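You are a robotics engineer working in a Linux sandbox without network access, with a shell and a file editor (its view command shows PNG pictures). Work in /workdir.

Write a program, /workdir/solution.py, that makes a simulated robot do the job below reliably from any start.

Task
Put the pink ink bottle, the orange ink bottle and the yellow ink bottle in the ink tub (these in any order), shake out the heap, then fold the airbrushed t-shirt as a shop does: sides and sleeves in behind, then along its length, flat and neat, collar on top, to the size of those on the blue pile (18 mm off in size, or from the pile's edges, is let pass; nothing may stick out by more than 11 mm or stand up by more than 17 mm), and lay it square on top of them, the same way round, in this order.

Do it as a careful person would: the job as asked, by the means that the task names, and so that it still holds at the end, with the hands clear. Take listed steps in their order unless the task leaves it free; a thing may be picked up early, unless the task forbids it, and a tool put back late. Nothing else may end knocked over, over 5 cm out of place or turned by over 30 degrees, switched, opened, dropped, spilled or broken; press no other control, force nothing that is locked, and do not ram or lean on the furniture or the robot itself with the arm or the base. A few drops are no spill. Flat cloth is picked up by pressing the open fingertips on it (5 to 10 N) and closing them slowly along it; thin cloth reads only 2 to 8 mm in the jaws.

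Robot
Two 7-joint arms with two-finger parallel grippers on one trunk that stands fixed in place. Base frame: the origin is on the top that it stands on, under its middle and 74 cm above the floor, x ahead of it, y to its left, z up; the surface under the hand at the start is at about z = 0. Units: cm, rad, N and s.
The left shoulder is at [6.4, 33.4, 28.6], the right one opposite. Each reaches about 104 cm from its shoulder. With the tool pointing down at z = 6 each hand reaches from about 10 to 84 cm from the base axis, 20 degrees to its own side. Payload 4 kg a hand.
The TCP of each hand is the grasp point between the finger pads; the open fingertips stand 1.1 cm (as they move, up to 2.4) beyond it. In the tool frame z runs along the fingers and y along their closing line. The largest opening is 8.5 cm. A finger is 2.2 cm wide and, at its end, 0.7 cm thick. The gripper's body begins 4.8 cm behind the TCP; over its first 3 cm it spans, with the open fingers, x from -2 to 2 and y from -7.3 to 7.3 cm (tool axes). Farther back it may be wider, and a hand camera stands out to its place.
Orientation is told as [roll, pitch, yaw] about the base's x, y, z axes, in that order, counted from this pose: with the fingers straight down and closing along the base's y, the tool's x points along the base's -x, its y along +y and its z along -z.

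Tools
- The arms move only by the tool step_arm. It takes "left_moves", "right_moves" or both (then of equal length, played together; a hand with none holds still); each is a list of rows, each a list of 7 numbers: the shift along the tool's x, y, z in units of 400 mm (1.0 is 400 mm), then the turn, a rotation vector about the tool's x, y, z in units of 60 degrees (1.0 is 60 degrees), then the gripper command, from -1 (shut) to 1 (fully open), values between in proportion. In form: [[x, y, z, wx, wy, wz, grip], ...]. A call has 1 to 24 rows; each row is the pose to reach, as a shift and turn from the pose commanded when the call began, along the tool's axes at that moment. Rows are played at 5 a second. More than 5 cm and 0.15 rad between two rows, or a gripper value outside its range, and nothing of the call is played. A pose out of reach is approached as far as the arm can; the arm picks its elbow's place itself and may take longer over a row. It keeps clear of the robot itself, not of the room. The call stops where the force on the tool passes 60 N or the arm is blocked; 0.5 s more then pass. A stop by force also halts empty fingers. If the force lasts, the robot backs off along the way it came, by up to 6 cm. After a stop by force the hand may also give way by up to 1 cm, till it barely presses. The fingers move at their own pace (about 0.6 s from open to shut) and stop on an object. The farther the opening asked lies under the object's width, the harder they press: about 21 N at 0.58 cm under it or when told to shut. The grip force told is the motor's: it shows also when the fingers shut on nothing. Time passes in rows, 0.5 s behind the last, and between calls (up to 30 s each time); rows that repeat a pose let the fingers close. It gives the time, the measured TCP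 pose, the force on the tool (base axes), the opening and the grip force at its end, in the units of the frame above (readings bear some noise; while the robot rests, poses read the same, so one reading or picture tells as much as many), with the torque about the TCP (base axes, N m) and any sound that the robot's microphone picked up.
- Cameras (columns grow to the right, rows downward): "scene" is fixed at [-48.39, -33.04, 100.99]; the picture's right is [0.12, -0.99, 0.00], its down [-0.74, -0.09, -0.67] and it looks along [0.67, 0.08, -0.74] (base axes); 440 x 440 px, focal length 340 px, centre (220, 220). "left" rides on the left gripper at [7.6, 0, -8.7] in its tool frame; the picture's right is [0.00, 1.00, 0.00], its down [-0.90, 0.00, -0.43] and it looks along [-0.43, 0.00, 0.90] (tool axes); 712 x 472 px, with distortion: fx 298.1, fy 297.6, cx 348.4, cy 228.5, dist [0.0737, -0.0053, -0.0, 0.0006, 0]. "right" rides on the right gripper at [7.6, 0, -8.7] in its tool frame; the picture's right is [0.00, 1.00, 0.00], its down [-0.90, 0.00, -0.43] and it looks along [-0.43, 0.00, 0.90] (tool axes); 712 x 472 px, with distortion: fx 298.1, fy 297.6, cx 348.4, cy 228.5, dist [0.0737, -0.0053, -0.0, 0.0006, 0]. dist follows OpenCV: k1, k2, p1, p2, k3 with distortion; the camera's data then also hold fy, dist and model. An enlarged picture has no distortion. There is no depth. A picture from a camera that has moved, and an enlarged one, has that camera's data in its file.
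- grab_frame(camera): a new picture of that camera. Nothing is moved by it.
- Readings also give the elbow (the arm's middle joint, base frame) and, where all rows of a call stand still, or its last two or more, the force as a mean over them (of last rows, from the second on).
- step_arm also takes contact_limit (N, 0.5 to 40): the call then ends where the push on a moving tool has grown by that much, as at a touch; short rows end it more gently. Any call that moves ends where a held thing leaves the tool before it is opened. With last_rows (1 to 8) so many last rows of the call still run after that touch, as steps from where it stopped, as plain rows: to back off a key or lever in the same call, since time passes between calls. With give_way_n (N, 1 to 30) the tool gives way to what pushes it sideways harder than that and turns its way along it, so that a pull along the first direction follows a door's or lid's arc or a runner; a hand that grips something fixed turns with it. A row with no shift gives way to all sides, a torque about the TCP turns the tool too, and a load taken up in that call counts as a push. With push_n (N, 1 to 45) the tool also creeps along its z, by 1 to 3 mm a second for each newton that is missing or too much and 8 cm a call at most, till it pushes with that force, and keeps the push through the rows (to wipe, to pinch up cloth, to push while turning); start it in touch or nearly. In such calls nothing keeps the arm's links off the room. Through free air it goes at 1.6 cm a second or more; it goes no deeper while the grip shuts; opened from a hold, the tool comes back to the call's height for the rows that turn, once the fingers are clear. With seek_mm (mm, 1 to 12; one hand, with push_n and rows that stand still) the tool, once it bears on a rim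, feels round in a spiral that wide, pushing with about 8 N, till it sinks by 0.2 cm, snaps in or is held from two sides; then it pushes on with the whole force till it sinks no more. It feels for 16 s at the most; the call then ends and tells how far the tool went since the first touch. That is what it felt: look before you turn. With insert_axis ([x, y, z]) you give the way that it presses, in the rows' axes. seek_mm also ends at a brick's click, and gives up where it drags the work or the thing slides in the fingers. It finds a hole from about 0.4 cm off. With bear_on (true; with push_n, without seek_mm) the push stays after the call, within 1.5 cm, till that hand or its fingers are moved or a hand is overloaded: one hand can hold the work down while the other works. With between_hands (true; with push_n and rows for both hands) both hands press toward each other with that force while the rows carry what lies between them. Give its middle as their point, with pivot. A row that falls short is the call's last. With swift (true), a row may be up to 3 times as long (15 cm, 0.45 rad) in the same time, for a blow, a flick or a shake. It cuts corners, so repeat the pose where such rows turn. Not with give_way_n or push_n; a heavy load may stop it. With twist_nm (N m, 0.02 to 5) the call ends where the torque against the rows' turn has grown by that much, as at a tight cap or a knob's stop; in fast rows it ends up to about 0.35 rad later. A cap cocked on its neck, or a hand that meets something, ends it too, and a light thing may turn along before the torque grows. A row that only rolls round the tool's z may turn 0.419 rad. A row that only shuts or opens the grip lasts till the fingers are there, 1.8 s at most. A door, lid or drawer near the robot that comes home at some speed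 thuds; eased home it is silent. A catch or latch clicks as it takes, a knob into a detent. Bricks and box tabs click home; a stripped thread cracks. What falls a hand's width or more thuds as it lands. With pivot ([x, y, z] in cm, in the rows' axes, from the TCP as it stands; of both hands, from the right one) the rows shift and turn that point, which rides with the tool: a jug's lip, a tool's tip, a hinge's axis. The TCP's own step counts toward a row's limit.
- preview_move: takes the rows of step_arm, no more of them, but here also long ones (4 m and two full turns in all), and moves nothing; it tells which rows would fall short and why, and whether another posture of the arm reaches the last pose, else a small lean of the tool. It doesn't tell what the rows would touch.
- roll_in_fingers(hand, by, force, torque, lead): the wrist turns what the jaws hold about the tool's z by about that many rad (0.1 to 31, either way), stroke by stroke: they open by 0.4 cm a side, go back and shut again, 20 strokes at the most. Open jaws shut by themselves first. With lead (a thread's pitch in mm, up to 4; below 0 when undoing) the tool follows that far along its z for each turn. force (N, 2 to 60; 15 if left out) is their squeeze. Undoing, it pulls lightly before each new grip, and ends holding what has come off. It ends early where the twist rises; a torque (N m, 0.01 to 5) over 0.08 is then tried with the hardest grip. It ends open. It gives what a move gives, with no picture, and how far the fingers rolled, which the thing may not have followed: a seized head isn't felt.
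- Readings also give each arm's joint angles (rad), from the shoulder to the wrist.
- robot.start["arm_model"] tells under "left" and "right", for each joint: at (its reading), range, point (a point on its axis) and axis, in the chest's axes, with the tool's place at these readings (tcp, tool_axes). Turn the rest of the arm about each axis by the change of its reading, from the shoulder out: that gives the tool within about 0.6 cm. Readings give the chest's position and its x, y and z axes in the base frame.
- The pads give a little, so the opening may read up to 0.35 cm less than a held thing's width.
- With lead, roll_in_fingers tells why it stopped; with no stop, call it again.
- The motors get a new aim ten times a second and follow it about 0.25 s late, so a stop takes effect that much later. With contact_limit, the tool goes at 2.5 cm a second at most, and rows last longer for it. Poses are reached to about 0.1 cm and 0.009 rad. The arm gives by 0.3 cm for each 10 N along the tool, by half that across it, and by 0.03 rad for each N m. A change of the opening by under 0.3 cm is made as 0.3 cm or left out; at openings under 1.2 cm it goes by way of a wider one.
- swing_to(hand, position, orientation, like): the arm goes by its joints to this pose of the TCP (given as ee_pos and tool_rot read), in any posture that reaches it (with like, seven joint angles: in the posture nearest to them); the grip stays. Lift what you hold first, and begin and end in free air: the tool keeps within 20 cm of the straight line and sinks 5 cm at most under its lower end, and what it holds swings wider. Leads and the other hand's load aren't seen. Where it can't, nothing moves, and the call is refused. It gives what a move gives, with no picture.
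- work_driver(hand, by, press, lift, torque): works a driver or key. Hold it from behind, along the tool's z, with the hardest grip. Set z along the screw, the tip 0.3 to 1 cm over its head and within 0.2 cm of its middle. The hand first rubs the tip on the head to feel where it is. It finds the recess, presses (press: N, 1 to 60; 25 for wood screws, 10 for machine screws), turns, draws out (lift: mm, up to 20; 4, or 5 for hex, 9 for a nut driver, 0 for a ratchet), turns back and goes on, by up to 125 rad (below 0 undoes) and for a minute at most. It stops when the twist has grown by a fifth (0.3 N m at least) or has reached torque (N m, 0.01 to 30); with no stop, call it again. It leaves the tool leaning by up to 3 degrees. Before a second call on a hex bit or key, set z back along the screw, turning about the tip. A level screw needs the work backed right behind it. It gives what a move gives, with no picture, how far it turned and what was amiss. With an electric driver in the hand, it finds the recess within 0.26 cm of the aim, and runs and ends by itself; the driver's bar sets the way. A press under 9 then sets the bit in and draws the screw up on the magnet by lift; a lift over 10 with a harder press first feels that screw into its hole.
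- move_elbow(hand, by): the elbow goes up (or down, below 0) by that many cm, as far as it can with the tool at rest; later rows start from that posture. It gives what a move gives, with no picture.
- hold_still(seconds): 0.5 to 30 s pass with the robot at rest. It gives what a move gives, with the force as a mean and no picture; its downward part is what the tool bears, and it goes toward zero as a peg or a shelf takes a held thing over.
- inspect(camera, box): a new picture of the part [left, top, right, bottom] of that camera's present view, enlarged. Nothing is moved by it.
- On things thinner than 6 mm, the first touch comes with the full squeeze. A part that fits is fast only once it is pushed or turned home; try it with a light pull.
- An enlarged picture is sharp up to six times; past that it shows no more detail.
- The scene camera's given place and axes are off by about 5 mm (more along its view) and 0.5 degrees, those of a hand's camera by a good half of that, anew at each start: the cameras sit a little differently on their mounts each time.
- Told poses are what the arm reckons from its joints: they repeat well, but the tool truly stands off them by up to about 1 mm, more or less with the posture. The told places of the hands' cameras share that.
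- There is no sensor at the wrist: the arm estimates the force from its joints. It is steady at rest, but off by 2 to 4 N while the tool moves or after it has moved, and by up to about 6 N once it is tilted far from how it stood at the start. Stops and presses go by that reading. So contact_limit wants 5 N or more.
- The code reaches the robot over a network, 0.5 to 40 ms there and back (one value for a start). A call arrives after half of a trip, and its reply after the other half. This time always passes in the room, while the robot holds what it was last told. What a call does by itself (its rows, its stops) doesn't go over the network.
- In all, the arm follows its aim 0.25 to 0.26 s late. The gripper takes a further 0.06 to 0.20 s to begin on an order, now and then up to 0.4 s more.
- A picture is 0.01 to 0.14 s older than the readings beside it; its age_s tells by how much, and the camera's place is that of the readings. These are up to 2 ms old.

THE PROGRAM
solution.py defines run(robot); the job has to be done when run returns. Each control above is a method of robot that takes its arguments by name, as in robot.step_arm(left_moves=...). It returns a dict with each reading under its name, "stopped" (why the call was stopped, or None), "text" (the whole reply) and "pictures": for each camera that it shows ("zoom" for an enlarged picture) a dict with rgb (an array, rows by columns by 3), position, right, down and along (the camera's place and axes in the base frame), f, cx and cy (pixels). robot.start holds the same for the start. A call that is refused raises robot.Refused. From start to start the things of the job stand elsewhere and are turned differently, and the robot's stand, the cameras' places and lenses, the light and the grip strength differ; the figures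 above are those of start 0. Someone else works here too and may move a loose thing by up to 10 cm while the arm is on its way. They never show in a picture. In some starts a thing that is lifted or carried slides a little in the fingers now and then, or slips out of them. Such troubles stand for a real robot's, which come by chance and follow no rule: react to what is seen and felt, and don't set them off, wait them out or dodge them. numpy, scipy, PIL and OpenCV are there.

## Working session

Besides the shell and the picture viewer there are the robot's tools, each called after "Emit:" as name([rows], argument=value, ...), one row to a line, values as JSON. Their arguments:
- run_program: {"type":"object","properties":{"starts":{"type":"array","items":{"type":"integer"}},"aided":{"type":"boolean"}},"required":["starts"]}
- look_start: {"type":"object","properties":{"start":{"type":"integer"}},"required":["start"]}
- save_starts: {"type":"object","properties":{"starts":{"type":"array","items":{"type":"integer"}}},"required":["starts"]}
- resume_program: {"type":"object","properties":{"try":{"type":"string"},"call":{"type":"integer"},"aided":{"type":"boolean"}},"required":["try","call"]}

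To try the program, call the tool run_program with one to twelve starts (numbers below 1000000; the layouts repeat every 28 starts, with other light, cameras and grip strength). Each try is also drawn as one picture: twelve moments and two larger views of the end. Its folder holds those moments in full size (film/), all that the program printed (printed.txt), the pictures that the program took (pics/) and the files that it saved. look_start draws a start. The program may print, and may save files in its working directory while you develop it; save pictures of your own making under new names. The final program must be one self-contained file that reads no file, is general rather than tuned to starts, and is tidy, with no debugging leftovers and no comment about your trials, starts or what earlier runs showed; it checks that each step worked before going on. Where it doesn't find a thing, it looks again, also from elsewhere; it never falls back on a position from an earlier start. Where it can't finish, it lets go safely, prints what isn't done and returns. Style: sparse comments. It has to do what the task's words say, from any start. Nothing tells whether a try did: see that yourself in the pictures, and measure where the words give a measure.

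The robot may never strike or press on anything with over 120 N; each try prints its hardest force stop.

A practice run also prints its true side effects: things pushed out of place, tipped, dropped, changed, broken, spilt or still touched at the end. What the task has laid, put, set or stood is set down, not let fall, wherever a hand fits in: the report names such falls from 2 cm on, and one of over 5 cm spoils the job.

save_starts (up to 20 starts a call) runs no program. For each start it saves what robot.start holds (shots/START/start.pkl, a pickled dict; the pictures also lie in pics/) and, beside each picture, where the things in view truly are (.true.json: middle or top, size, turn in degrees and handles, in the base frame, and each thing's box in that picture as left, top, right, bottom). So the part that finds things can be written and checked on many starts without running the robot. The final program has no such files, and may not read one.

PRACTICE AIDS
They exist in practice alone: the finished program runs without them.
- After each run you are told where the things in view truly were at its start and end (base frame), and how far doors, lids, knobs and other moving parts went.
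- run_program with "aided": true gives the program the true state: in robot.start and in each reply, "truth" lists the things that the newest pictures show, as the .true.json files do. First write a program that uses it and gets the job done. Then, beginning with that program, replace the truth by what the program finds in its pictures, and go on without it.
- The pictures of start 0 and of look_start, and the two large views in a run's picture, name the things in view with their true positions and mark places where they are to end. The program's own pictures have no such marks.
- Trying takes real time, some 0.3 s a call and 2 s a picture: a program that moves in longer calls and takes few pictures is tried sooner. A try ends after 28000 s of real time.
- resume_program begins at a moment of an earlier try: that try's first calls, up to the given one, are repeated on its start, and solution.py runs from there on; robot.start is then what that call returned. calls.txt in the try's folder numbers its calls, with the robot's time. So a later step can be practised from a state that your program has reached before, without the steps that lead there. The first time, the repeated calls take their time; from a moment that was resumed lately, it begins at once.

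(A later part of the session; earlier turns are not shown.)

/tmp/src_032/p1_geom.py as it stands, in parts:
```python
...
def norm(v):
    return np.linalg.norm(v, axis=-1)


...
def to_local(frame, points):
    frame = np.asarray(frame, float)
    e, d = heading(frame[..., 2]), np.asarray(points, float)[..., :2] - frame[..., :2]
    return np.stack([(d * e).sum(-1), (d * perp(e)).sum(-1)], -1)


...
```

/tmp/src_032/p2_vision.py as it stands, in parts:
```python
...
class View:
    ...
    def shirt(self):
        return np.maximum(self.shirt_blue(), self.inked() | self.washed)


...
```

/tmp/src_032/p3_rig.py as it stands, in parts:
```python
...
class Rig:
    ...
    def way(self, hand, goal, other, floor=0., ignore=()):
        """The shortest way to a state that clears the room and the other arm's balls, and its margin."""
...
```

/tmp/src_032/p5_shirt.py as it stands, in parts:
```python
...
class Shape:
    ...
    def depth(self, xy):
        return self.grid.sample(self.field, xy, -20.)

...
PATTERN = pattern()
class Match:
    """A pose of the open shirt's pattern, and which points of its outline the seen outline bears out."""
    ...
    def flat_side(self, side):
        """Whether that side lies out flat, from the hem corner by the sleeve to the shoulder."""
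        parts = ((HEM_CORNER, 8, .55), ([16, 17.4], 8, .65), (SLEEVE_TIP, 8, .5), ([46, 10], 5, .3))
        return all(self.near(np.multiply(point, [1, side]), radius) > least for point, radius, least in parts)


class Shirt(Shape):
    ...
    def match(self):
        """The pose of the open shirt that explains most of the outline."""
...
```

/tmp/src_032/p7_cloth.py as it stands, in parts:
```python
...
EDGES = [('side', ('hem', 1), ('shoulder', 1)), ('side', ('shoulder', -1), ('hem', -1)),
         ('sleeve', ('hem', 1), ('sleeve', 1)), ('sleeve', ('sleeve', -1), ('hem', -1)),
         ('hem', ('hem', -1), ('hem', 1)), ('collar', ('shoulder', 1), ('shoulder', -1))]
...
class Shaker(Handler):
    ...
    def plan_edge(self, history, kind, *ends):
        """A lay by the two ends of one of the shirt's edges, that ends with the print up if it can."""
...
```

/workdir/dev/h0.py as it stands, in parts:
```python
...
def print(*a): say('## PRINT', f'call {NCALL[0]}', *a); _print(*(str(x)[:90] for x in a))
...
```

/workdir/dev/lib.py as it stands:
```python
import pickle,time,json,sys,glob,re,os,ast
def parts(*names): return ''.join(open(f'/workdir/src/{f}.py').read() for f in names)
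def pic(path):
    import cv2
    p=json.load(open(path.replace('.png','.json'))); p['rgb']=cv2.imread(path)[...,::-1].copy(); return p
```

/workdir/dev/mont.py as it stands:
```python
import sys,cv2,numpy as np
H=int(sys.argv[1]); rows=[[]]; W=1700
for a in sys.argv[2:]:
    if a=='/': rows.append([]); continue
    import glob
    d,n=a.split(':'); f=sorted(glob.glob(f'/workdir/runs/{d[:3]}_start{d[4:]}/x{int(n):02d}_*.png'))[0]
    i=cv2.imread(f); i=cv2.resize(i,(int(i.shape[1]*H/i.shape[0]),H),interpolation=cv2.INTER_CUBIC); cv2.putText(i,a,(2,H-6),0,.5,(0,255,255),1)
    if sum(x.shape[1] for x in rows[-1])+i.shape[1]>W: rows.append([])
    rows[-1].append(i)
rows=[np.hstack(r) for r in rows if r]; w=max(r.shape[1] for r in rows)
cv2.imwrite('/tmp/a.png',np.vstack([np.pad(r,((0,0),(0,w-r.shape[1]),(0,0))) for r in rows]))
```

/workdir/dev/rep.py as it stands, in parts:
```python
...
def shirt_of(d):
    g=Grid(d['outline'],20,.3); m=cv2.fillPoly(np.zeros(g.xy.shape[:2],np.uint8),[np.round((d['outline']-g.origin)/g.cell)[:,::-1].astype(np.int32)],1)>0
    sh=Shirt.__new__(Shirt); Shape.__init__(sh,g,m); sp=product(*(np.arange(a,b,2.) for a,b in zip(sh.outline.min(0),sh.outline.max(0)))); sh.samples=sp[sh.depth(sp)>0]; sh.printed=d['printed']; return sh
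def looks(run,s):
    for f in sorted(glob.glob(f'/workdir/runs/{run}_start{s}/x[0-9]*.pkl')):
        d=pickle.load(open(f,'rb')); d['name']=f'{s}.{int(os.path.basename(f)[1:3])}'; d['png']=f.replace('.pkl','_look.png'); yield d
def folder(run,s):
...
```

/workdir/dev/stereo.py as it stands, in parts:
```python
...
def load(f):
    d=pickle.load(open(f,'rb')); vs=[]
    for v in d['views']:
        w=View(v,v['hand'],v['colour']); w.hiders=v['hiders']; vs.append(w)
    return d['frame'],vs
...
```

View /tmp/a.png

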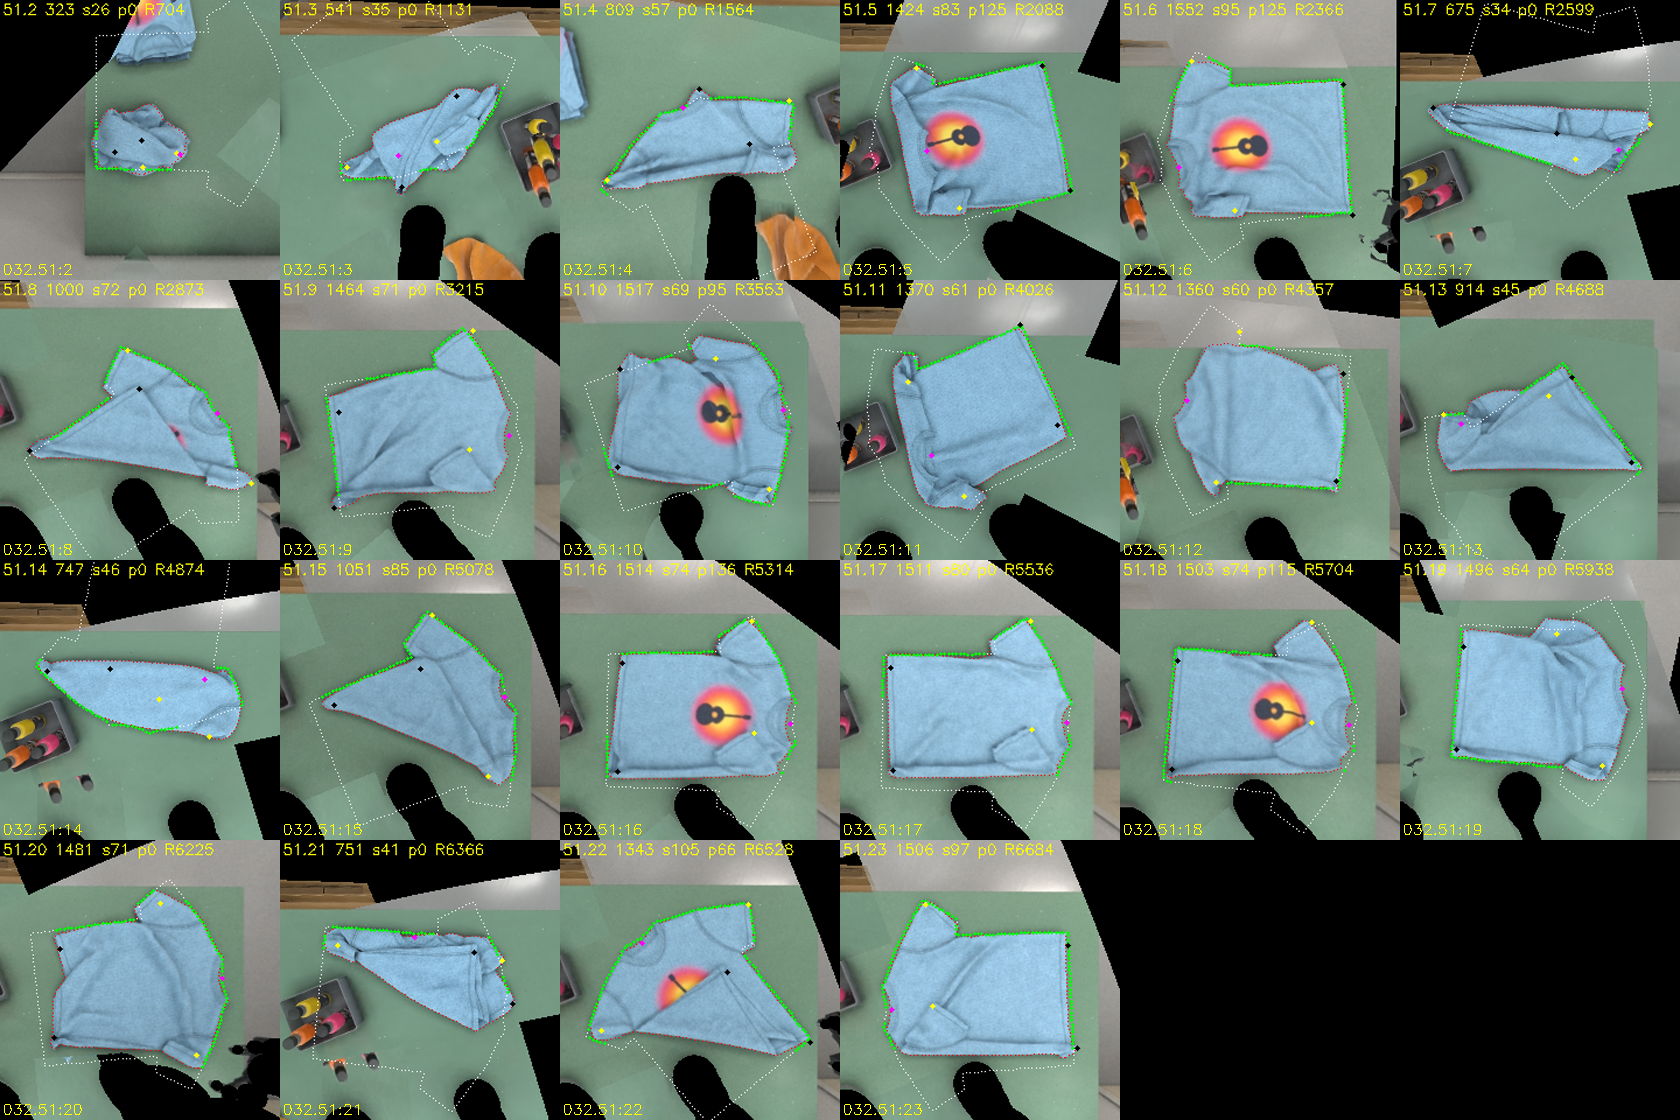

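```bash
cd /workdir; cat src/p5_shirt.py; cat > /tmp/tl.py <<'E'
import sys; sys.path.insert(0,'/workdir/dev')
from rep import *
for s in map(int,sys.argv[2:]):
  for d in looks(sys.argv[1],s):
    t=d['truth']
    if not t or 'own_corners' not in t: continue
    sh=shirt_of(d)
    if sh.area<1400: continue
    c=np.array(t['own_corners']+[t['neck']]); m=Match(sh,d['frame'])
    print(d['name'],f'{sh.area:.0f} s{m.score:.0f} len {norm(c[:2,:2].mean(0)-c[4,:2]):.1f} hem {norm(c[0,:2]-c[1,:2]):.1f}', to_local(d['frame'],c).ravel(), 'depth',sh.depth(c[:,:2]), 'top',t['top_z'], 'flat',m.flat_side(1),m.flat_side(-1), f'p{m.print_seen:.0f}')
E
python /tmp/tl.py 032 51 36 49 54 44
```

```text
# ---------------------------------------------------------------- seeing the shirt

# The open shirt: x runs from the hem to the collar. This is its left half.
HALF_SHIRT = np.array([[0, 0], [0, 17.1], [28.9, 17.7], [28.3, 21.9], [37, 27.2], [44.4, 14.9], [47.5, 6.7], [48.5, 5.6], [47.4, 0]])
HEM_CORNER, SLEEVE_TIP, SHOULDER_SEAM = HALF_SHIRT[[1, 4, 5]]
PRINT_AT, PRINT_RADIUS = np.array([28.5, 0.]), 8.


def resampled(polygon, step):
    closed = np.vstack([polygon, polygon[:1]])
    along = np.r_[0, np.cumsum(norm(np.diff(closed, axis=0)))]
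    steps = np.arange(0, along[-1], step)
    return np.column_stack([np.interp(steps, along, closed[:, i]) for i in (0, 1)])


class Shape:
    """A region of a grid, with its outline (anticlockwise, a point each cm) and the distance from that."""

    def __init__(self, grid, mask):
        self.grid, self.mask, self.area = grid, mask, grid.area(mask)
        self.field = ndimage.gaussian_filter(grid.depth(mask), .7)
        self.slope = np.gradient(ndimage.gaussian_filter(self.field, .6 / grid.cell), grid.cell)
        outline = ndimage.gaussian_filter1d(grid.outline(mask), 1.5, axis=0, mode='wrap')
        self.outline = resampled(outline if (perp(outline) * np.roll(outline, -1, 0)).sum() > 0 else outline[::-1], 1.)

    def depth(self, xy):
        return self.grid.sample(self.field, xy, -20.)

    def inward(self, xy):
        return unit(np.stack([self.grid.sample(slope, xy) for slope in self.slope], -1))

    def edge(self, start, direction, reach=9.):
        """Where a ray from inside leaves the region, or None."""
        ray = start + np.arange(0, reach, .1)[:, None] * direction
        outside = self.depth(ray) < 0
        return ray[outside.argmax()] if outside.any() and not outside[0] else None


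def pattern():
    polygon = np.vstack([HALF_SHIRT, HALF_SHIRT[-2:0:-1] * [1, -1]])
    grid = Grid(polygon, 15, .25)
    corners = np.round((polygon - grid.origin) / grid.cell)[:, ::-1].astype(np.int32)
    return Shape(grid, cv2.fillPoly(np.zeros(grid.xy.shape[:2], np.uint8), [corners], 1) > 0)


PATTERN = pattern()


class Match:
    """A pose of the open shirt's pattern, and which points of its outline the seen outline bears out."""

    def __init__(self, shirt, frame):
        self.frame = frame = np.array(frame)
        normals = PATTERN.inward(PATTERN.outline)
        for tolerance in (1.6, 1.3, 1., 1., .8, .8, .8):
            points, turned = to_world(frame, PATTERN.outline), to_world([0, 0, frame[2]], normals)
            depth, inward = shirt.depth(points), shirt.inward(points)
            self.fits = np.exp(-.5 * (depth / tolerance) ** 2) * ((inward * turned).sum(1) > .8) * (np.abs(depth) < 2 * tolerance)
            slope = np.column_stack([inward, (inward * perp(points - frame[:2])).sum(1)]) * self.fits[:, None]
            frame -= np.linalg.solve(slope.T @ slope + np.diag([.3, .3, 100.]), slope.T @ (depth * self.fits))
        self.stray = 4. * (PATTERN.depth(to_local(frame, shirt.samples)) < -1.2).sum()
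        self.score = self.fits.sum() - .12 * self.stray
        self.print_seen = (norm(to_local(frame, shirt.printed) - PRINT_AT) < PRINT_RADIUS + 3).sum() * shirt.grid.cell ** 2

    def near(self, point, radius):
        """The share of the outline round a point of the pattern that fits."""
        return self.fits[norm(PATTERN.outline - point) < radius].mean()

    def flat_side(self, side):
        """Whether that side lies out flat, from the hem corner by the sleeve to the shoulder."""
        parts = ((HEM_CORNER, 8, .55), ([16, 17.4], 8, .65), (SLEEVE_TIP, 8, .5), ([46, 10], 5, .3))
        return all(self.near(np.multiply(point, [1, side]), radius) > least for point, radius, least in parts)


class Shirt(Shape):
    """The shirt as seen from above."""

    def __init__(self, room, views, near, z=.5):
        grid = Grid(near, 32, .3)
        blocks = [thing for name, thing in room.things.items() if name not in (*HANDS, 'mast')]
        mosaic = Mosaic(grid, views, z, blocks)
        blue, inset = mosaic(View.shirt_blue), -room.bench.distance(grid.xy)
        cloth = mosaic(View.shirt) > .42
        if any(view.dazzled for view in views):
            close_up = Mosaic(grid, [view for view in views if view.hand], z, blocks)
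            cloth |= (close_up(View.shirt) > .42) & (grid.depth(cloth) > -3.5)
        cloth = np.where(inset > 1, cloth, (blue > .7) & (inset > -4))
        cloth, blue = grid.opened(grid.closed(cloth, .6), .6), blue > .7
        parts = sorted(grid.parts(cloth, 25), key=lambda part: -(part & blue).sum())
        if not parts or grid.area(parts[0] & blue) < 20:
            raise Failed('the shirt is not in sight')
        super().__init__(grid, ndimage.binary_fill_holes(parts[0]))
        self.printed = grid.xy[grid.opened(mosaic(View.inked) > .5, .6) & self.mask]
        spots = product(*(np.arange(low, high, 2.) for low, high in zip(self.outline.min(0), self.outline.max(0))))
        self.samples = spots[self.depth(spots) > 0]
        self.views, self.z = views, z

    def unseen_rim(self, room):
        """Points next to the shirt that the hands' cameras have not shown."""
        rim = self.outline - 1.5 * self.inward(self.outline)
        rim = at_height(rim[room.free(rim) > 2.5], .5)
        return rim[~np.any([view.shows(rim) for view in self.views if view.hand], 0)]

    def tips(self):
        """The corners of the outline: (point, inward direction, share of a disc round it that is cloth)."""
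        disc = product(np.arange(-4.5, 4.6, .5), np.arange(-4.5, 4.6, .5))
        disc = disc[norm(disc) < 4.6]
        inside = self.depth(self.outline[:, None] + disc) > 0
        share = inside.mean(1)
        corner = (share == ndimage.minimum_filter1d(share, 9, mode='wrap')) & (share < .41)
        return [(self.outline[i], unit(disc[inside[i]].mean(0)), share[i]) for i in np.flatnonzero(corner)]

    def match(self):
        """The pose of the open shirt that explains most of the outline."""
        chords = []
        for outline, step in ((self.outline, 2), (PATTERN.outline, 1)):
            a, b = outline[::step], np.roll(outline, -12, 0)[::step]
            chords.append(((a + b) / 2, angle(b - a), norm(b - a)))
        (middle, turn, length), (own_middle, own_turn, own_length) = chords
        unlike = np.abs(length[:, None] - own_length)
        i, j = np.nonzero(unlike < unlike.min() + 1.)
        turn = turn[i] - own_turn[j]
        frames = at_height(to_world(at_height(middle[i], turn), -own_middle[j]), turn)
        score = 3 * np.exp(-.5 * (self.depth(to_world(frames[:, None], PATTERN.outline[::3])) / 1.2) ** 2).sum(1)
        frames, score = frames[np.argsort(-score)[:900]], np.sort(score)[::-1][:900]
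        score = score - .12 * 16 * (PATTERN.depth(to_local(frames[:, None], self.samples[::4])) < -2).sum(1)
        matches = []
        for _ in range(20):
            best = frames[score.argmax()]
            matches.append(Match(self, best))
            score[(norm(to_world(frames, PRINT_AT) - to_world(best, PRINT_AT)) < 2.5) & (np.abs(wrap(frames[:, 2] - best[2])) < .12)] = -1e3
        return max(matches, key=lambda match: match.score + .1 * min(match.print_seen, 150))


def see_shirt(rig, near, z):
    """Looks at the shirt where it should be, then round about, then all over the bench."""
    room, views = rig.room, []
    near = near[room.bench.distance(near) < 4]
    for search in range(3):
        if search == 0 and len(near):
            views.append(rig.look(at_height(near, z)))
        else:
            rig.survey(views, .5 * search)
            near = room.bench.corners()
        try:
            shirt = Shirt(room, views + [rig.view('scene')], near, z)
            break
        except Failed:
            shirt = None
    if shirt is None:
        raise Failed('the shirt is not in sight')
    for _ in range(3):
        rim = shirt.unseen_rim(room)
        if len(rim) < 2:
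            break
        around = (shirt.outline - 2 * shirt.inward(shirt.outline))[::8]
        beyond = rim[:, :2] - 5 * shirt.inward(rim)
        points = np.vstack([around, beyond[np.linspace(0, len(rim) - 1, len(around)).astype(int)]])
        views.append(rig.look(at_height(points, 0.), rig.undazzled() if views[-1].dazzled else HANDS, views))
        shirt = Shirt(room, views + shirt.views[-1:], shirt.outline, z)
    return shirt
51.5 1422 s80 len 33.8 hem 32.9 [  0.7  16.6   0.4 -16.3  32.2 -22.9  29.3  14.6  34.3  -1.4] depth [-0.4  0.1  0.4  1.8  6.2] top 3.2 flat False False p125
51.6 1549 s94 len 43.9 hem 33.5 [ -0.3  17.7  -0.3 -15.8  38.1 -24.8  29.9  14.3  43.6   2.1] depth [-0.7 -0.1 -0.3  1.9  0.4] top 4.2 flat False False p125
51.9 1465 s70 len 44.7 hem 24.7 [ -1.5 -14.6   2.8   9.7  39.6  26.2  34.7  -4.1  45.4  -1.8] depth [-0.1  2.6 -1.   9.3 -1. ] top 2.9 flat False False p0
51.10 1516 s68 len 42.4 hem 25.1 [ 10.   17.9   1.9  -5.9  37.4 -22.7  34.3  13.4  47.   -4.5] depth [ 0.6  1.3  1.8  5.  -0. ] top 3.3 flat False False p95
51.16 1511 s73 len 43.7 hem 28.0 [  3.7  14.7   3.  -13.3  37.7  -2.8  36.8  25.9  47.   -0.5] depth [ 0.8  1.8  8.3 -0.4 -1. ] top 2.1 flat False False p136
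51.17 1509 s79 len 45.1 hem 26.5 [  2.7 -12.5   1.9  14.   37.6  26.4  38.5  -1.5  47.4   0.5] depth [ 1.   1.  -0.7  8.  -1. ] top 2.8 flat True False p0
51.18 1501 s71 len 45.1 hem 27.9 [  0.8  14.    2.  -14.   36.9   1.2  34.4  27.   46.5   1.5] depth [ 0.7  1.   8.7 -0.4 -0.9] top 3.0 flat False False p115
51.19 1494 s64 len 41.8 hem 26.4 [  1.1 -15.1   0.8  11.3  24.7  16.5  38.8 -16.3  42.3   3.6] depth [1.3 0.4 3.9 2.5 0.2] top 4.4 flat False False p0
51.20 1477 s71 len 42.7 hem 22.7 [  3.1 -10.2   7.2  12.1  33.9  21.2  39.1 -18.5  47.8   0.4] depth [ 0.5  0.7  2.9  2.6 -0.7] top 3.4 flat False False p0
51.23 1508 s98 len 46.6 hem 26.6 [  0.1 -13.8  -1.   12.8  35.5   0.2  36.3 -26.   46.1   0.6] depth [-0.4 -0.3 11.   0.5  0.4] top 2.5 flat False True p0
36.6 1405 s86 len 33.6 hem 34.0 [  0.3  17.1   0.5 -17.   29.9 -17.6  29.   12.1  34.   -1.9] depth [-0.1 -0.2  2.1  3.8  6.4] top 3.2 flat False False p102
36.7 1580 s92 len 41.3 hem 32.8 [  7.4 -17.1   5.2  15.6  35.8  17.7  34.6 -14.9  47.6   0.1] depth [ 0.3  0.8  4.3  5.2 -0. ] top 3.5 flat False False p0
36.9 1576 s80 len 41.7 hem 28.1 [ 10.5  11.8   1.1 -14.6  36.1 -25.3  36.7   8.5  47.4  -0.1] depth [ 5.3 -0.   0.2  7.8 -0.1] top 2.2 flat False False p128
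36.10 1674 s114 len 40.7 hem 27.5 [ 10.8  11.6   2.4 -14.5  37.3 -26.4  37.4  25.   47.4  -0.7] depth [ 5.2  0.4 -0.4 -0.1 -0. ] top 2.2 flat False False p124
36.12 1516 s77 len 38.5 hem 30.2 [  8.6  16.    8.1 -14.2  35.5 -15.2  34.8  14.   46.8  -0.7] depth [1.2 0.5 5.3 6.1 0.4] top 3.3 flat False False p131
36.15 1467 s89 len 45.8 hem 23.7 [ -0.    8.1   0.6 -15.7  36.1 -26.1  36.7   3.   45.9   0.2] depth [ 0.3 -0.3  1.1  9.4  0.1] top 2.5 flat False True p124
49.10 1547 s76 len 45.1 hem 24.4 [ -0.1  -8.7   0.7  15.7  34.3  16.8  35.9 -23.5  45.   -2.5] depth [0.2 0.6 0.8 1.  0. ] top 2.9 flat False False p0
49.11 1604 s91 len 41.7 hem 20.2 [  2.6 -10.2   8.9   9.   37.4  21.1  38.3 -26.   47.4   0.3] depth [-0.   4.7  0.7  0.7  0. ] top 4.2 flat False False p0
49.12 1505 s66 len 43.8 hem 24.1 [  0.8  11.5   4.2 -12.4  39.1  -6.5  32.9  23.   46.3  -1.9] depth [ 0.3  3.6  6.9 -0.3 -0.4] top 3.1 flat False False p100
49.15 1537 s80 len 41.6 hem 30.7 [  8.4  15.8   2.7 -14.4  40.4 -17.4  36.4  21.2  47.2   0.7] depth [1.3 1.1 2.1 0.  0.3] top 3.7 flat False False p149
49.16 1674 s131 len 47.0 hem 33.5 [ -0.1  16.7   0.9 -16.8  38.5  -6.1  37.6  26.8  47.3  -0.3] depth [-0.3  0.6  9.  -1.  -0. ] top 2.0 flat True False p154
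49.17 1414 s100 len 47.8 hem 18.8 [-0.2 -2.7  0.2 16.  38.1 25.8 39.1  5.9 47.3 -0.5] depth [ 0.5  0.1 -0.1  8.6  0. ] top 2.0 flat True False p0
54.6 1438 s68 len 34.7 hem 26.9 [ 16.5  14.2   9.6 -11.8  40.7 -18.   36.4  24.2  47.7   0.4] depth [ 3.5  2.8  1.2  0.6 -0.8] top 4.0 flat False False p124
54.7 1487 s67 len 42.5 hem 27.4 [  3.   16.4   6.1 -10.8  37.9  -9.   37.5  25.8  46.9  -0.5] depth [ 0.1  2.4  6.1  0.2 -0.2] top 3.9 flat False False p120
54.8 1524 s90 len 44.7 hem 26.8 [ 2.7 17.   1.6 -9.8 38.4 -7.9 37.5 26.1 46.6 -0.4] depth [ 0.4  1.3  6.7 -0.1 -0.3] top 2.6 flat False False p119
54.12 1436 s69 len 45.4 hem 24.5 [-3.5 -8.6 -0.2 15.7 38.  24.9 34.2 -4.7 43.2 -2.5] depth [ 0.5 -0.2  0.3  8.5 -0.3] top 3.0 flat False False p0
54.13 1617 s87 len 44.2 hem 28.2 [ -0.1  15.5   3.3 -12.5  40.9 -18.6  31.5  15.7  45.7   0.1] depth [0.  1.3 1.4 5.1 0.2] top 2.9 flat False False p138
54.14 1662 s124 len 45.8 hem 31.3 [  0.6  16.5   2.7 -14.7  38.1  -9.   37.9  25.5  47.4  -0.9] depth [ 0.3  1.6  7.3 -0.1 -0.2] top 2.9 flat True False p142
44.9 1465 s70 len 44.3 hem 26.5 [  2.2 -10.    3.6  16.5  36.4  25.5  38.2  -2.   47.   -0.4] depth [ 1.3 -0.1  0.6  8.9  0.4] top 2.8 flat False False p0
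44.10 1617 s110 len 47.0 hem 28.2 [  0.5  13.4   1.7 -14.8  38.9  -3.5  36.   23.3  48.   -0.5] depth [1.  0.5 9.2 1.  0.2] top 3.0 flat False False p128
44.11 1580 s102 len 45.7 hem 27.9 [  1.3  13.3   2.1 -14.6  38.1  -5.3  33.6  20.7  47.4  -0.6] depth [ 0.9  0.4  9.1  0.4 -0.3] top 3.1 flat False False p122
44.12 1549 s108 len 45.6 hem 28.1 [  1.8  14.4   2.  -13.8  40.9  -9.5  33.6  14.5  47.5  -1.8] depth [ 1.6  1.6  4.5  2.5 -0.3] top 3.0 flat False False p138
44.13 1580 s91 len 45.3 hem 28.1 [  0.1  14.7   0.2 -13.4  38.   -6.1  36.   21.5  45.2  -3.9] depth [-0.1 -0.1  7.8  0.4  0.7] top 3.6 flat False False p95
44.14 1586 s90 len 45.5 hem 28.3 [ -0.4  14.3   2.4 -13.8  39.3  -3.   35.1  25.6  46.4   0.3] depth [-0.3  0.1  8.1  0.2  0.9] top 3.0 flat False False p113
44.17 1404 s94 len 46.6 hem 21.4 [-0.9 -7.8  0.2 13.6 35.6 25.5 37.6  3.4 46.2  0.3] depth [-0.  -0.1  0.2  9.5  0.7] top 3.3 flat True False p0
```

```bash
cd /workdir; cat > /tmp/pe.py <<'E'
import sys; sys.path.insert(0,'/workdir/dev')
from rep import *
run,s=sys.argv[1],int(sys.argv[2]); rig,f=folder(run,s)
for d in looks(run,s):
    if int(d['name'].split('.')[1]) not in map(int,sys.argv[3:]): continue
    f.shirt=shirt_of(d); f.shirt.z=.5; f.match=Match(f.shirt,d['frame']); print(d['name'],f'{f.match.score:.0f}',d['frame'])
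    for e in EDGES:
        try:
            p=f.plan_edge([],*e); print('  ',e,f'{p[0]:.1f} lay {p[2].score:.1f}',p[2].frame,p[2].way[0])
        except Failed as x: print('  ',e,x)
E
timeout 500 python /tmp/pe.py 032 51 6 16 17 18 19 & timeout 500 python /tmp/pe.py 032 44 10 11 12 13 > /tmp/pe44.txt; wait; cat /tmp/pe44.txt;  python dev/mont.py 240 $(for k in 36 44 49; do ls runs/032_start$k/x*_look.png | sed "s/.*x0*\([0-9]*\)_.*/032.$k:\1/" | head -16 | tail -14; echo /; done)
```

```text
51.6 94 [ 35.  -51.2   1.6]
   ('side', ('hem', 1), ('shoulder', 1)) that shoulder does not show
   ('side', ('shoulder', -1), ('hem', -1)) that shoulder does not show
   ('sleeve', ('hem', 1), ('sleeve', 1)) that corner does not show
   ('sleeve', ('sleeve', -1), ('hem', -1)) that corner does not show
   ('hem', ('hem', -1), ('hem', 1)) there is no room for that
   ('collar', ('shoulder', 1), ('shoulder', -1)) that shoulder does not show
51.16 73 [ 28.  -10.2  -1.6]
   ('side', ('hem', 1), ('shoulder', 1)) 17.0 lay 2.6 [ 15.  -32.5   3.1] [-44.7  43.2]
   ('side', ('shoulder', -1), ('hem', -1)) 15.5 lay 4.9 [ 15.  -34.5   3.1] [-44.7  43.2]
   ('sleeve', ('hem', 1), ('sleeve', 1)) -4.1 lay -9.5 [ 15.  -34.5   3. ] [-38.5  52.2]
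   ('sleeve', ('sleeve', -1), ('hem', -1)) that corner does not show
   ('hem', ('hem', -1), ('hem', 1)) the hem does not show
   ('collar', ('shoulder', 1), ('shoulder', -1)) there is no room for that
51.17 79 [28.  -9.8 -1.6]
   ('side', ('hem', 1), ('shoulder', 1)) 24.7 lay 8.6 [ 15.  -32.5   3.1] [-44.7  43.2]
   ('side', ('shoulder', -1), ('hem', -1)) that shoulder does not show
   ('sleeve', ('hem', 1), ('sleeve', 1)) 4.3 lay -3.5 [ 15.  -34.5   3. ] [-38.5  52.2]
   ('sleeve', ('sleeve', -1), ('hem', -1)) that corner does not show
   ('hem', ('hem', -1), ('hem', 1)) the hem does not show
   ('collar', ('shoulder', 1), ('shoulder', -1)) that shoulder does not show
51.18 71 [ 28.3 -11.    4.6]
   ('side', ('hem', 1), ('shoulder', 1)) 19.8 lay 2.5 [ 15.  -32.5   3.1] [-44.7  43.2]
   ('side', ('shoulder', -1), ('hem', -1)) that shoulder does not show
   ('sleeve', ('hem', 1), ('sleeve', 1)) -4.0 lay -9.5 [ 15.  -34.5   3. ] [-38.5  52.2]
   ('sleeve', ('sleeve', -1), ('hem', -1)) that corner does not show
   ('hem', ('hem', -1), ('hem', 1)) the hem does not show
   ('collar', ('shoulder', 1), ('shoulder', -1)) that shoulder does not show
51.19 64 [ 32.5 -16.7  -1.6]
   ('side', ('hem', 1), ('shoulder', 1)) that shoulder does not show
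   ('side', ('shoulder', -1), ('hem', -1)) that shoulder does not show
   ('sleeve', ('hem', 1), ('sleeve', 1)) that corner does not show
   ('sleeve', ('sleeve', -1), ('hem', -1)) -10.5 lay -15.5 [ 13.  -34.5   3. ] [-38.5  52.2]
   ('hem', ('hem', -1), ('hem', 1)) there is no room for that
   ('collar', ('shoulder', 1), ('shoulder', -1)) that shoulder does not show
44.10 110 [26.7 65.2 -1.4]
   ('side', ('hem', 1), ('shoulder', 1)) 26.2 lay 9.2 [63.  42.   6.3] [-44.7  43.2]
   ('side', ('shoulder', -1), ('hem', -1)) 11.8 lay 8.5 [17.  40.   3.3] [-44.7  43.2]
   ('sleeve', ('hem', 1), ('sleeve', 1)) 7.9 lay 1.2 [13.  38.   3.3] [-53.7  52.2]
   ('sleeve', ('sleeve', -1), ('hem', -1)) that corner does not show
   ('hem', ('hem', -1), ('hem', 1)) the shirt is out of reach
   ('collar', ('shoulder', 1), ('shoulder', -1)) -1.1 lay -0.4 [21.  36.   3.5] [-45.4  43.9]
44.11 102 [21.8 33.3 -0.1]
   ('side', ('hem', 1), ('shoulder', 1)) the shirt is out of reach
   ('side', ('shoulder', -1), ('hem', -1)) 17.8 lay 5.8 [17.  40.   3.3] [-44.7  43.2]
   ('sleeve', ('hem', 1), ('sleeve', 1)) the shirt is out of reach
   ('sleeve', ('sleeve', -1), ('hem', -1)) that corner does not show
   ('hem', ('hem', -1), ('hem', 1)) the hem does not show
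   ('collar', ('shoulder', 1), ('shoulder', -1)) 10.3 lay 1.1 [63.  28.   6.1] [-45.4  43.9]
44.12 108 [16.  34.4 -0. ]
   ('side', ('hem', 1), ('shoulder', 1)) the shirt is out of reach
   ('side', ('shoulder', -1), ('hem', -1)) 21.1 lay 6.2 [63.  42.   6.3] [-44.7  43.2]
   ('sleeve', ('hem', 1), ('sleeve', 1)) that corner does not show
   ('sleeve', ('sleeve', -1), ('hem', -1)) that corner does not show
   ('hem', ('hem', -1), ('hem', 1)) 11.5 lay 3.2 [19.  34.   3.1] [-50.1  48.6]
   ('collar', ('shoulder', 1), ('shoulder', -1)) 11.2 lay 3.5 [63.  28.   6.1] [-45.4  43.9]
44.13 91 [48.6 22.7  1.6]
   ('side', ('hem', 1), ('shoulder', 1)) that shoulder does not show
   ('side', ('shoulder', -1), ('hem', -1)) 20.7 lay 5.7 [63.  42.   6.3] [-44.7  43.2]
   ('sleeve', ('hem', 1), ('sleeve', 1)) 3.7 lay 9.1 [15.  38.   3.1] [-53.7  52.2]
   ('sleeve', ('sleeve', -1), ('hem', -1)) that corner does not show
   ('hem', ('hem', -1), ('hem', 1)) 8.7 lay 0.3 [19.  34.   3.1] [-50.1  48.6]
   ('collar', ('shoulder', 1), ('shoulder', -1)) that shoulder does not show
```

View /tmp/a.png

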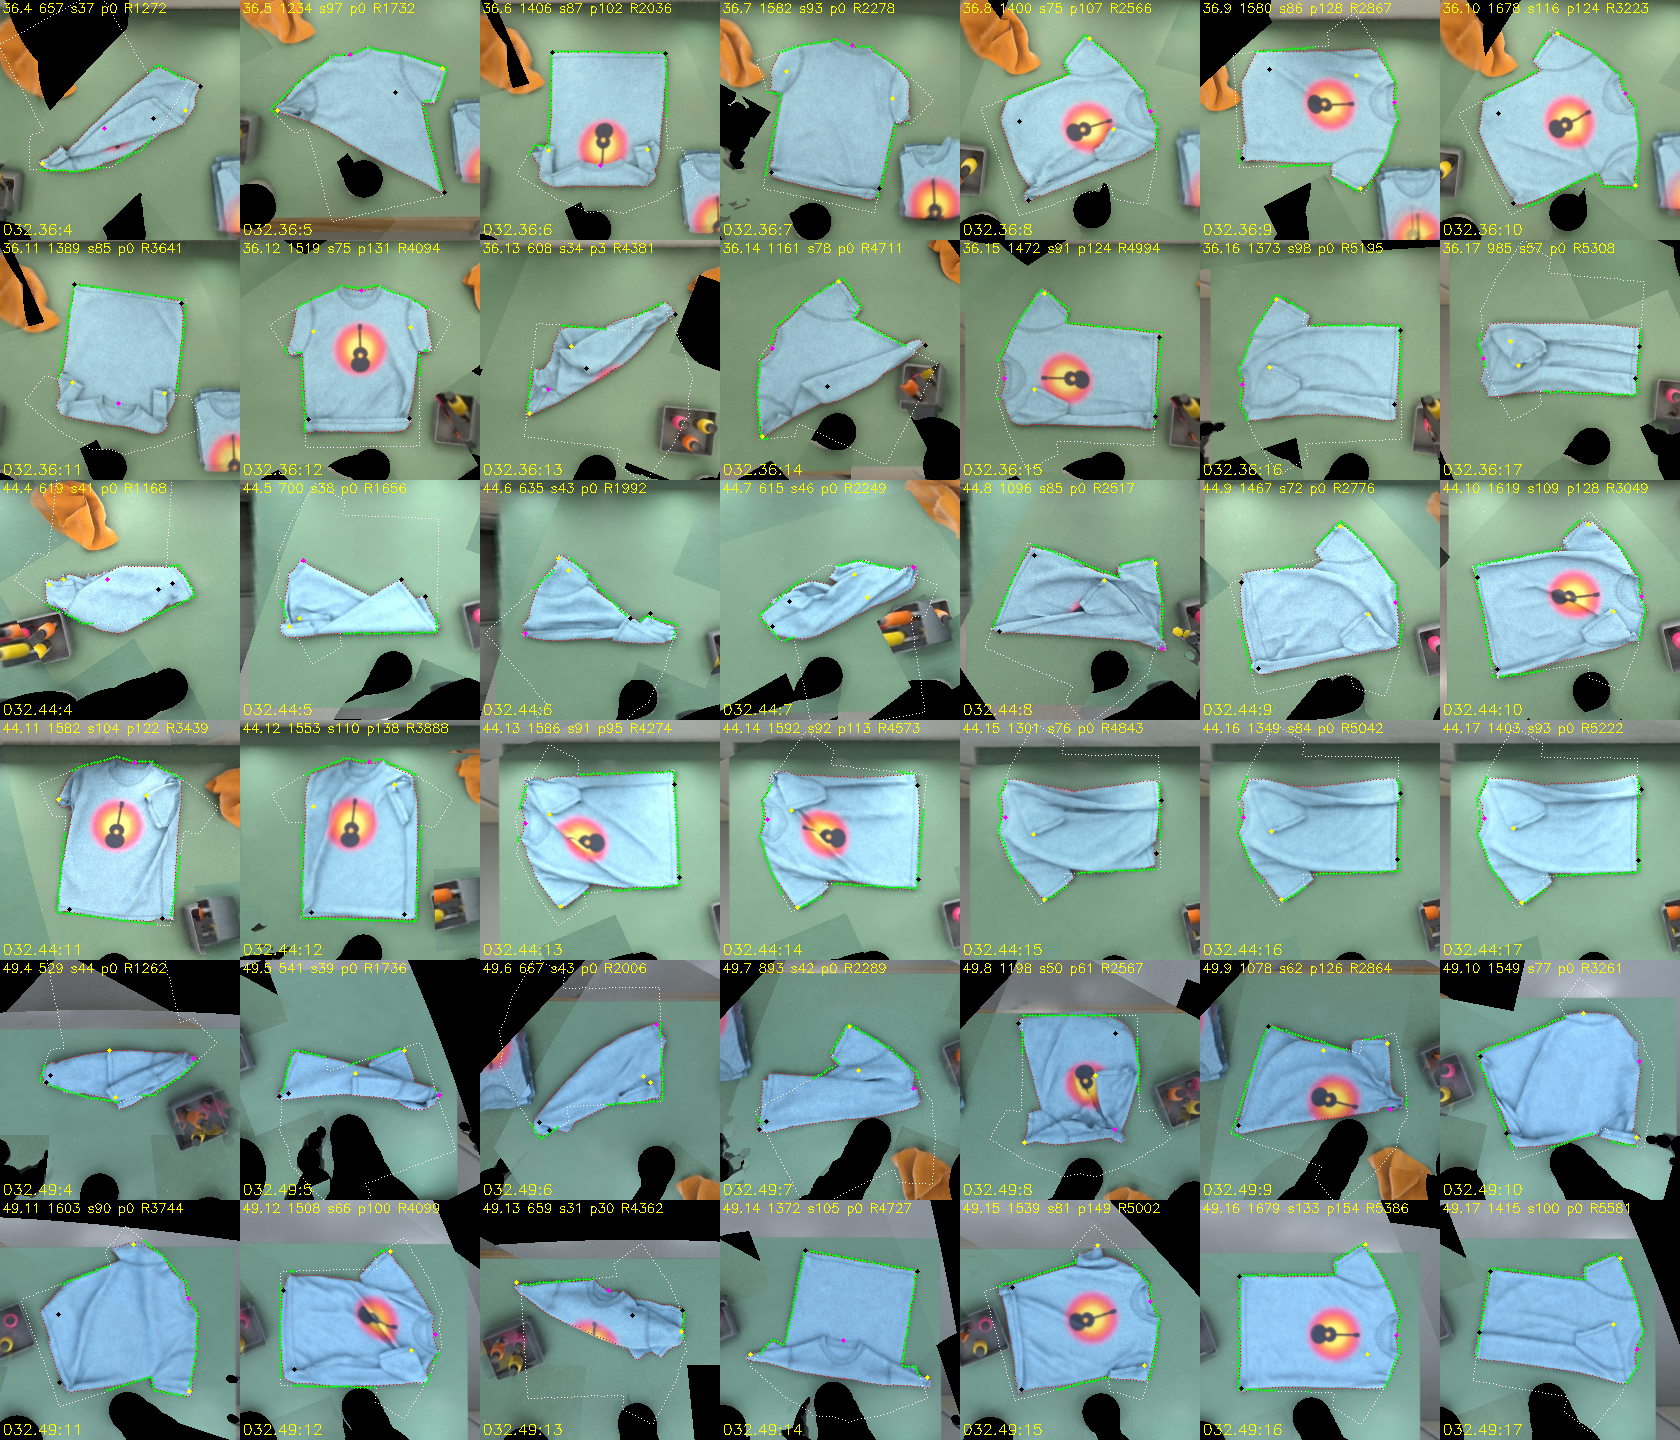

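```bash
cd /workdir; cat > /tmp/mo.py <<'E'
import sys; sys.path.insert(0,'/workdir/dev')
from rep import *
print(PATTERN.area)
for run in ('032','031'):
  for p in sorted(glob.glob(f'/workdir/runs/{run}_start*')):
    s=int(p.split('start')[1]); print(run,s,[(d['truth'] or {}).get('lies_open') for d in looks(run,s)])
E
python /tmp/mo.py; python - <<'E'
import pickle,glob
f=sorted(glob.glob('/workdir/runs/032_start46/v*.pkl'))[-1]; d=pickle.load(open(f,'rb')); print(d['extra'])
E
```

```text
1820.8125
032 36 [0.19, 0.26, 0.37, 0.67, 0.76, 0.86, 0.76, 0.86, 0.92, 0.75, 0.81, 0.33, 0.64, 0.8, 0.74, 0.54, 0.54, 0.27, 0.26]
032 39 [0.18, 0.32, 0.49, 0.53, 0.8, 0.83, 0.84, 0.76, 0.53, 0.27, 0.27, 0.27]
032 40 [0.19, 0.24, 0.41, 0.63, 0.8, 0.73, 0.53, 0.28, 0.27]
032 43 [0.19, 0.38, 0.38, 0.52, 0.65, 0.7, 0.81, 0.88, 0.88, 0.76, 0.52, 0.5, 0.26, 0.26]
032 44 [0.19, 0.23, 0.33, 0.37, 0.34, 0.32, 0.58, 0.78, 0.85, 0.84, 0.8, 0.82, 0.82, 0.67, 0.71, 0.74, 0.52, 0.52, 0.3]
032 46 [0.19, 0.34, 0.5, 0.7, 0.77, 0.83, 0.91, 0.9, 0.75, 0.52, 0.52, 0.51, 0.27, 0.27]
032 49 [0.19, 0.37, 0.28, 0.29, 0.35, 0.48, 0.65, 0.58, 0.81, 0.84, 0.8, 0.36, 0.73, 0.81, 0.89, 0.75, 0.53, 0.27, 0.26]
032 50 [0.19, 0.23, 0.37, 0.56, 0.82, 0.73, 0.52, 0.27, 0.26]
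032 51 [0.19, 0.29, 0.42, 0.76, 0.85, 0.37, 0.55, 0.8, 0.8, 0.74, 0.76, 0.49, 0.4, 0.57, 0.81, 0.82, 0.81, 0.8, 0.8, 0.4, 0.73, 0.8]
032 53 [0.19, 0.3, 0.42, 0.92, 0.85, 0.75, 0.53, 0.26, 0.26]
032 54 [0.19, 0.33, 0.4, 0.65, 0.78, 0.81, 0.82, 0.74, 0.38, 0.64, 0.77, 0.87, 0.91, 0.76, 0.55, 0.55, 0.28, 0.27]
032 58 [0.19, 0.24, 0.36, 0.73, 0.76, 0.75, 0.85, 0.75, 0.77, 0.77, 0.77, 0.85, 0.78, 0.52, 0.52, 0.27, 0.27]
031 33 [0.19, 0.2, 0.41, 0.52, 0.36, 0.69, 0.84, 0.71, 0.79, 0.94, 0.76, 0.54, 0.53, 0.27, 0.26]
031 36 []
031 37 [0.19, 0.19, 0.41, 0.59, 0.81, 0.75, 0.75, 0.93, 0.82, 0.76, 0.53, 0.53, 0.28, 0.27]
031 39 [0.18, 0.24, 0.43, 0.63, 0.8, 0.75, 0.54, 0.28, 0.25]
031 41 [0.19, 0.38, 0.48, 0.65, 0.72, 0.68, 0.86, 0.77, 0.42, 0.61, 0.81, 0.81, 0.71, 0.67, 0.92, 0.9, 0.78]
031 42 [0.19, 0.34, 0.44, 0.59, 0.8, 0.77, 0.53, 0.51, 0.27, 0.27]
031 43 [0.19, 0.19, 0.42, 0.64, 0.8, 0.74, 0.53, 0.28, 0.28, 0.3, 0.34, 0.41, 0.72, 0.86, 0.75, 0.72, 0.8, 0.74, 0.75]
031 46 [0.19, 0.19, 0.39, 0.31, 0.32, 0.54, 0.8, 0.95, 0.74, 0.55, 0.55, 0.28, 0.28, 0.26, 0.36, 0.46, 0.86, 0.86, 0.84, 0.83, 0.85, 0.77]
031 47 [0.19, 0.3, 0.42, 0.75, 0.81, 0.76, 0.83, 0.8, 0.79, 0.55, 0.54, 0.27]
031 51 [0.19, 0.36, 0.4, 0.66, 0.78, 0.35, 0.63, 0.75, 0.83, 0.76, 0.54, 0.27, 0.27, 0.32, 0.44, 0.48, 0.75, 0.82, 0.81]
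031 52 [0.19, 0.36, 0.41, 0.76, 0.8, 0.7, 0.7, 0.8, 0.78, 0.83, 0.89, 0.91, 0.78, 0.55, 0.54, 0.28, 0.28]
031 55 [0.19, 0.22, 0.41, 0.75, 0.85, 0.85, 0.87, 0.86, 0.78, 0.55, 0.54, 0.28]
{'shirt': {'name': 'airbrushed t-shirt', 'centre': [17.8, -71.5, 5.2], 'corners': [[4.9, -65.7, 5.6], [10.1, -83.3, 5.4], [32.0, -79.9, 3.6], [27.9, -60.0, 5.6]], 'top_z': 7.3, 'own_corners': [[29.1, -63.1, 5.9], [31.6, -75.1, 5.8], [21.6, -66.2, 5.9], [21.2, -75.4, 4.7]], 'lies_open': 0.29, 'neck': [28.1, -67.1, 5.4]}, 'pile': [{'name': 'folded t-shirt', 'centre': [18.3, -71.2, 3.1], 'size': [21.5, 24.4, 2.1], 'yaw': -76.0, 'tilt': 0, 'foot_top_z': [2.1, 4.1]}, {'name': 'folded t-shirt', 'centre': [19.2, -70.0, 1.0], 'size': [21.5, 24.4, 2.1], 'yaw': -79.0, 'tilt': 0, 'foot_top_z': [-0.2, 2.2]}]}
```

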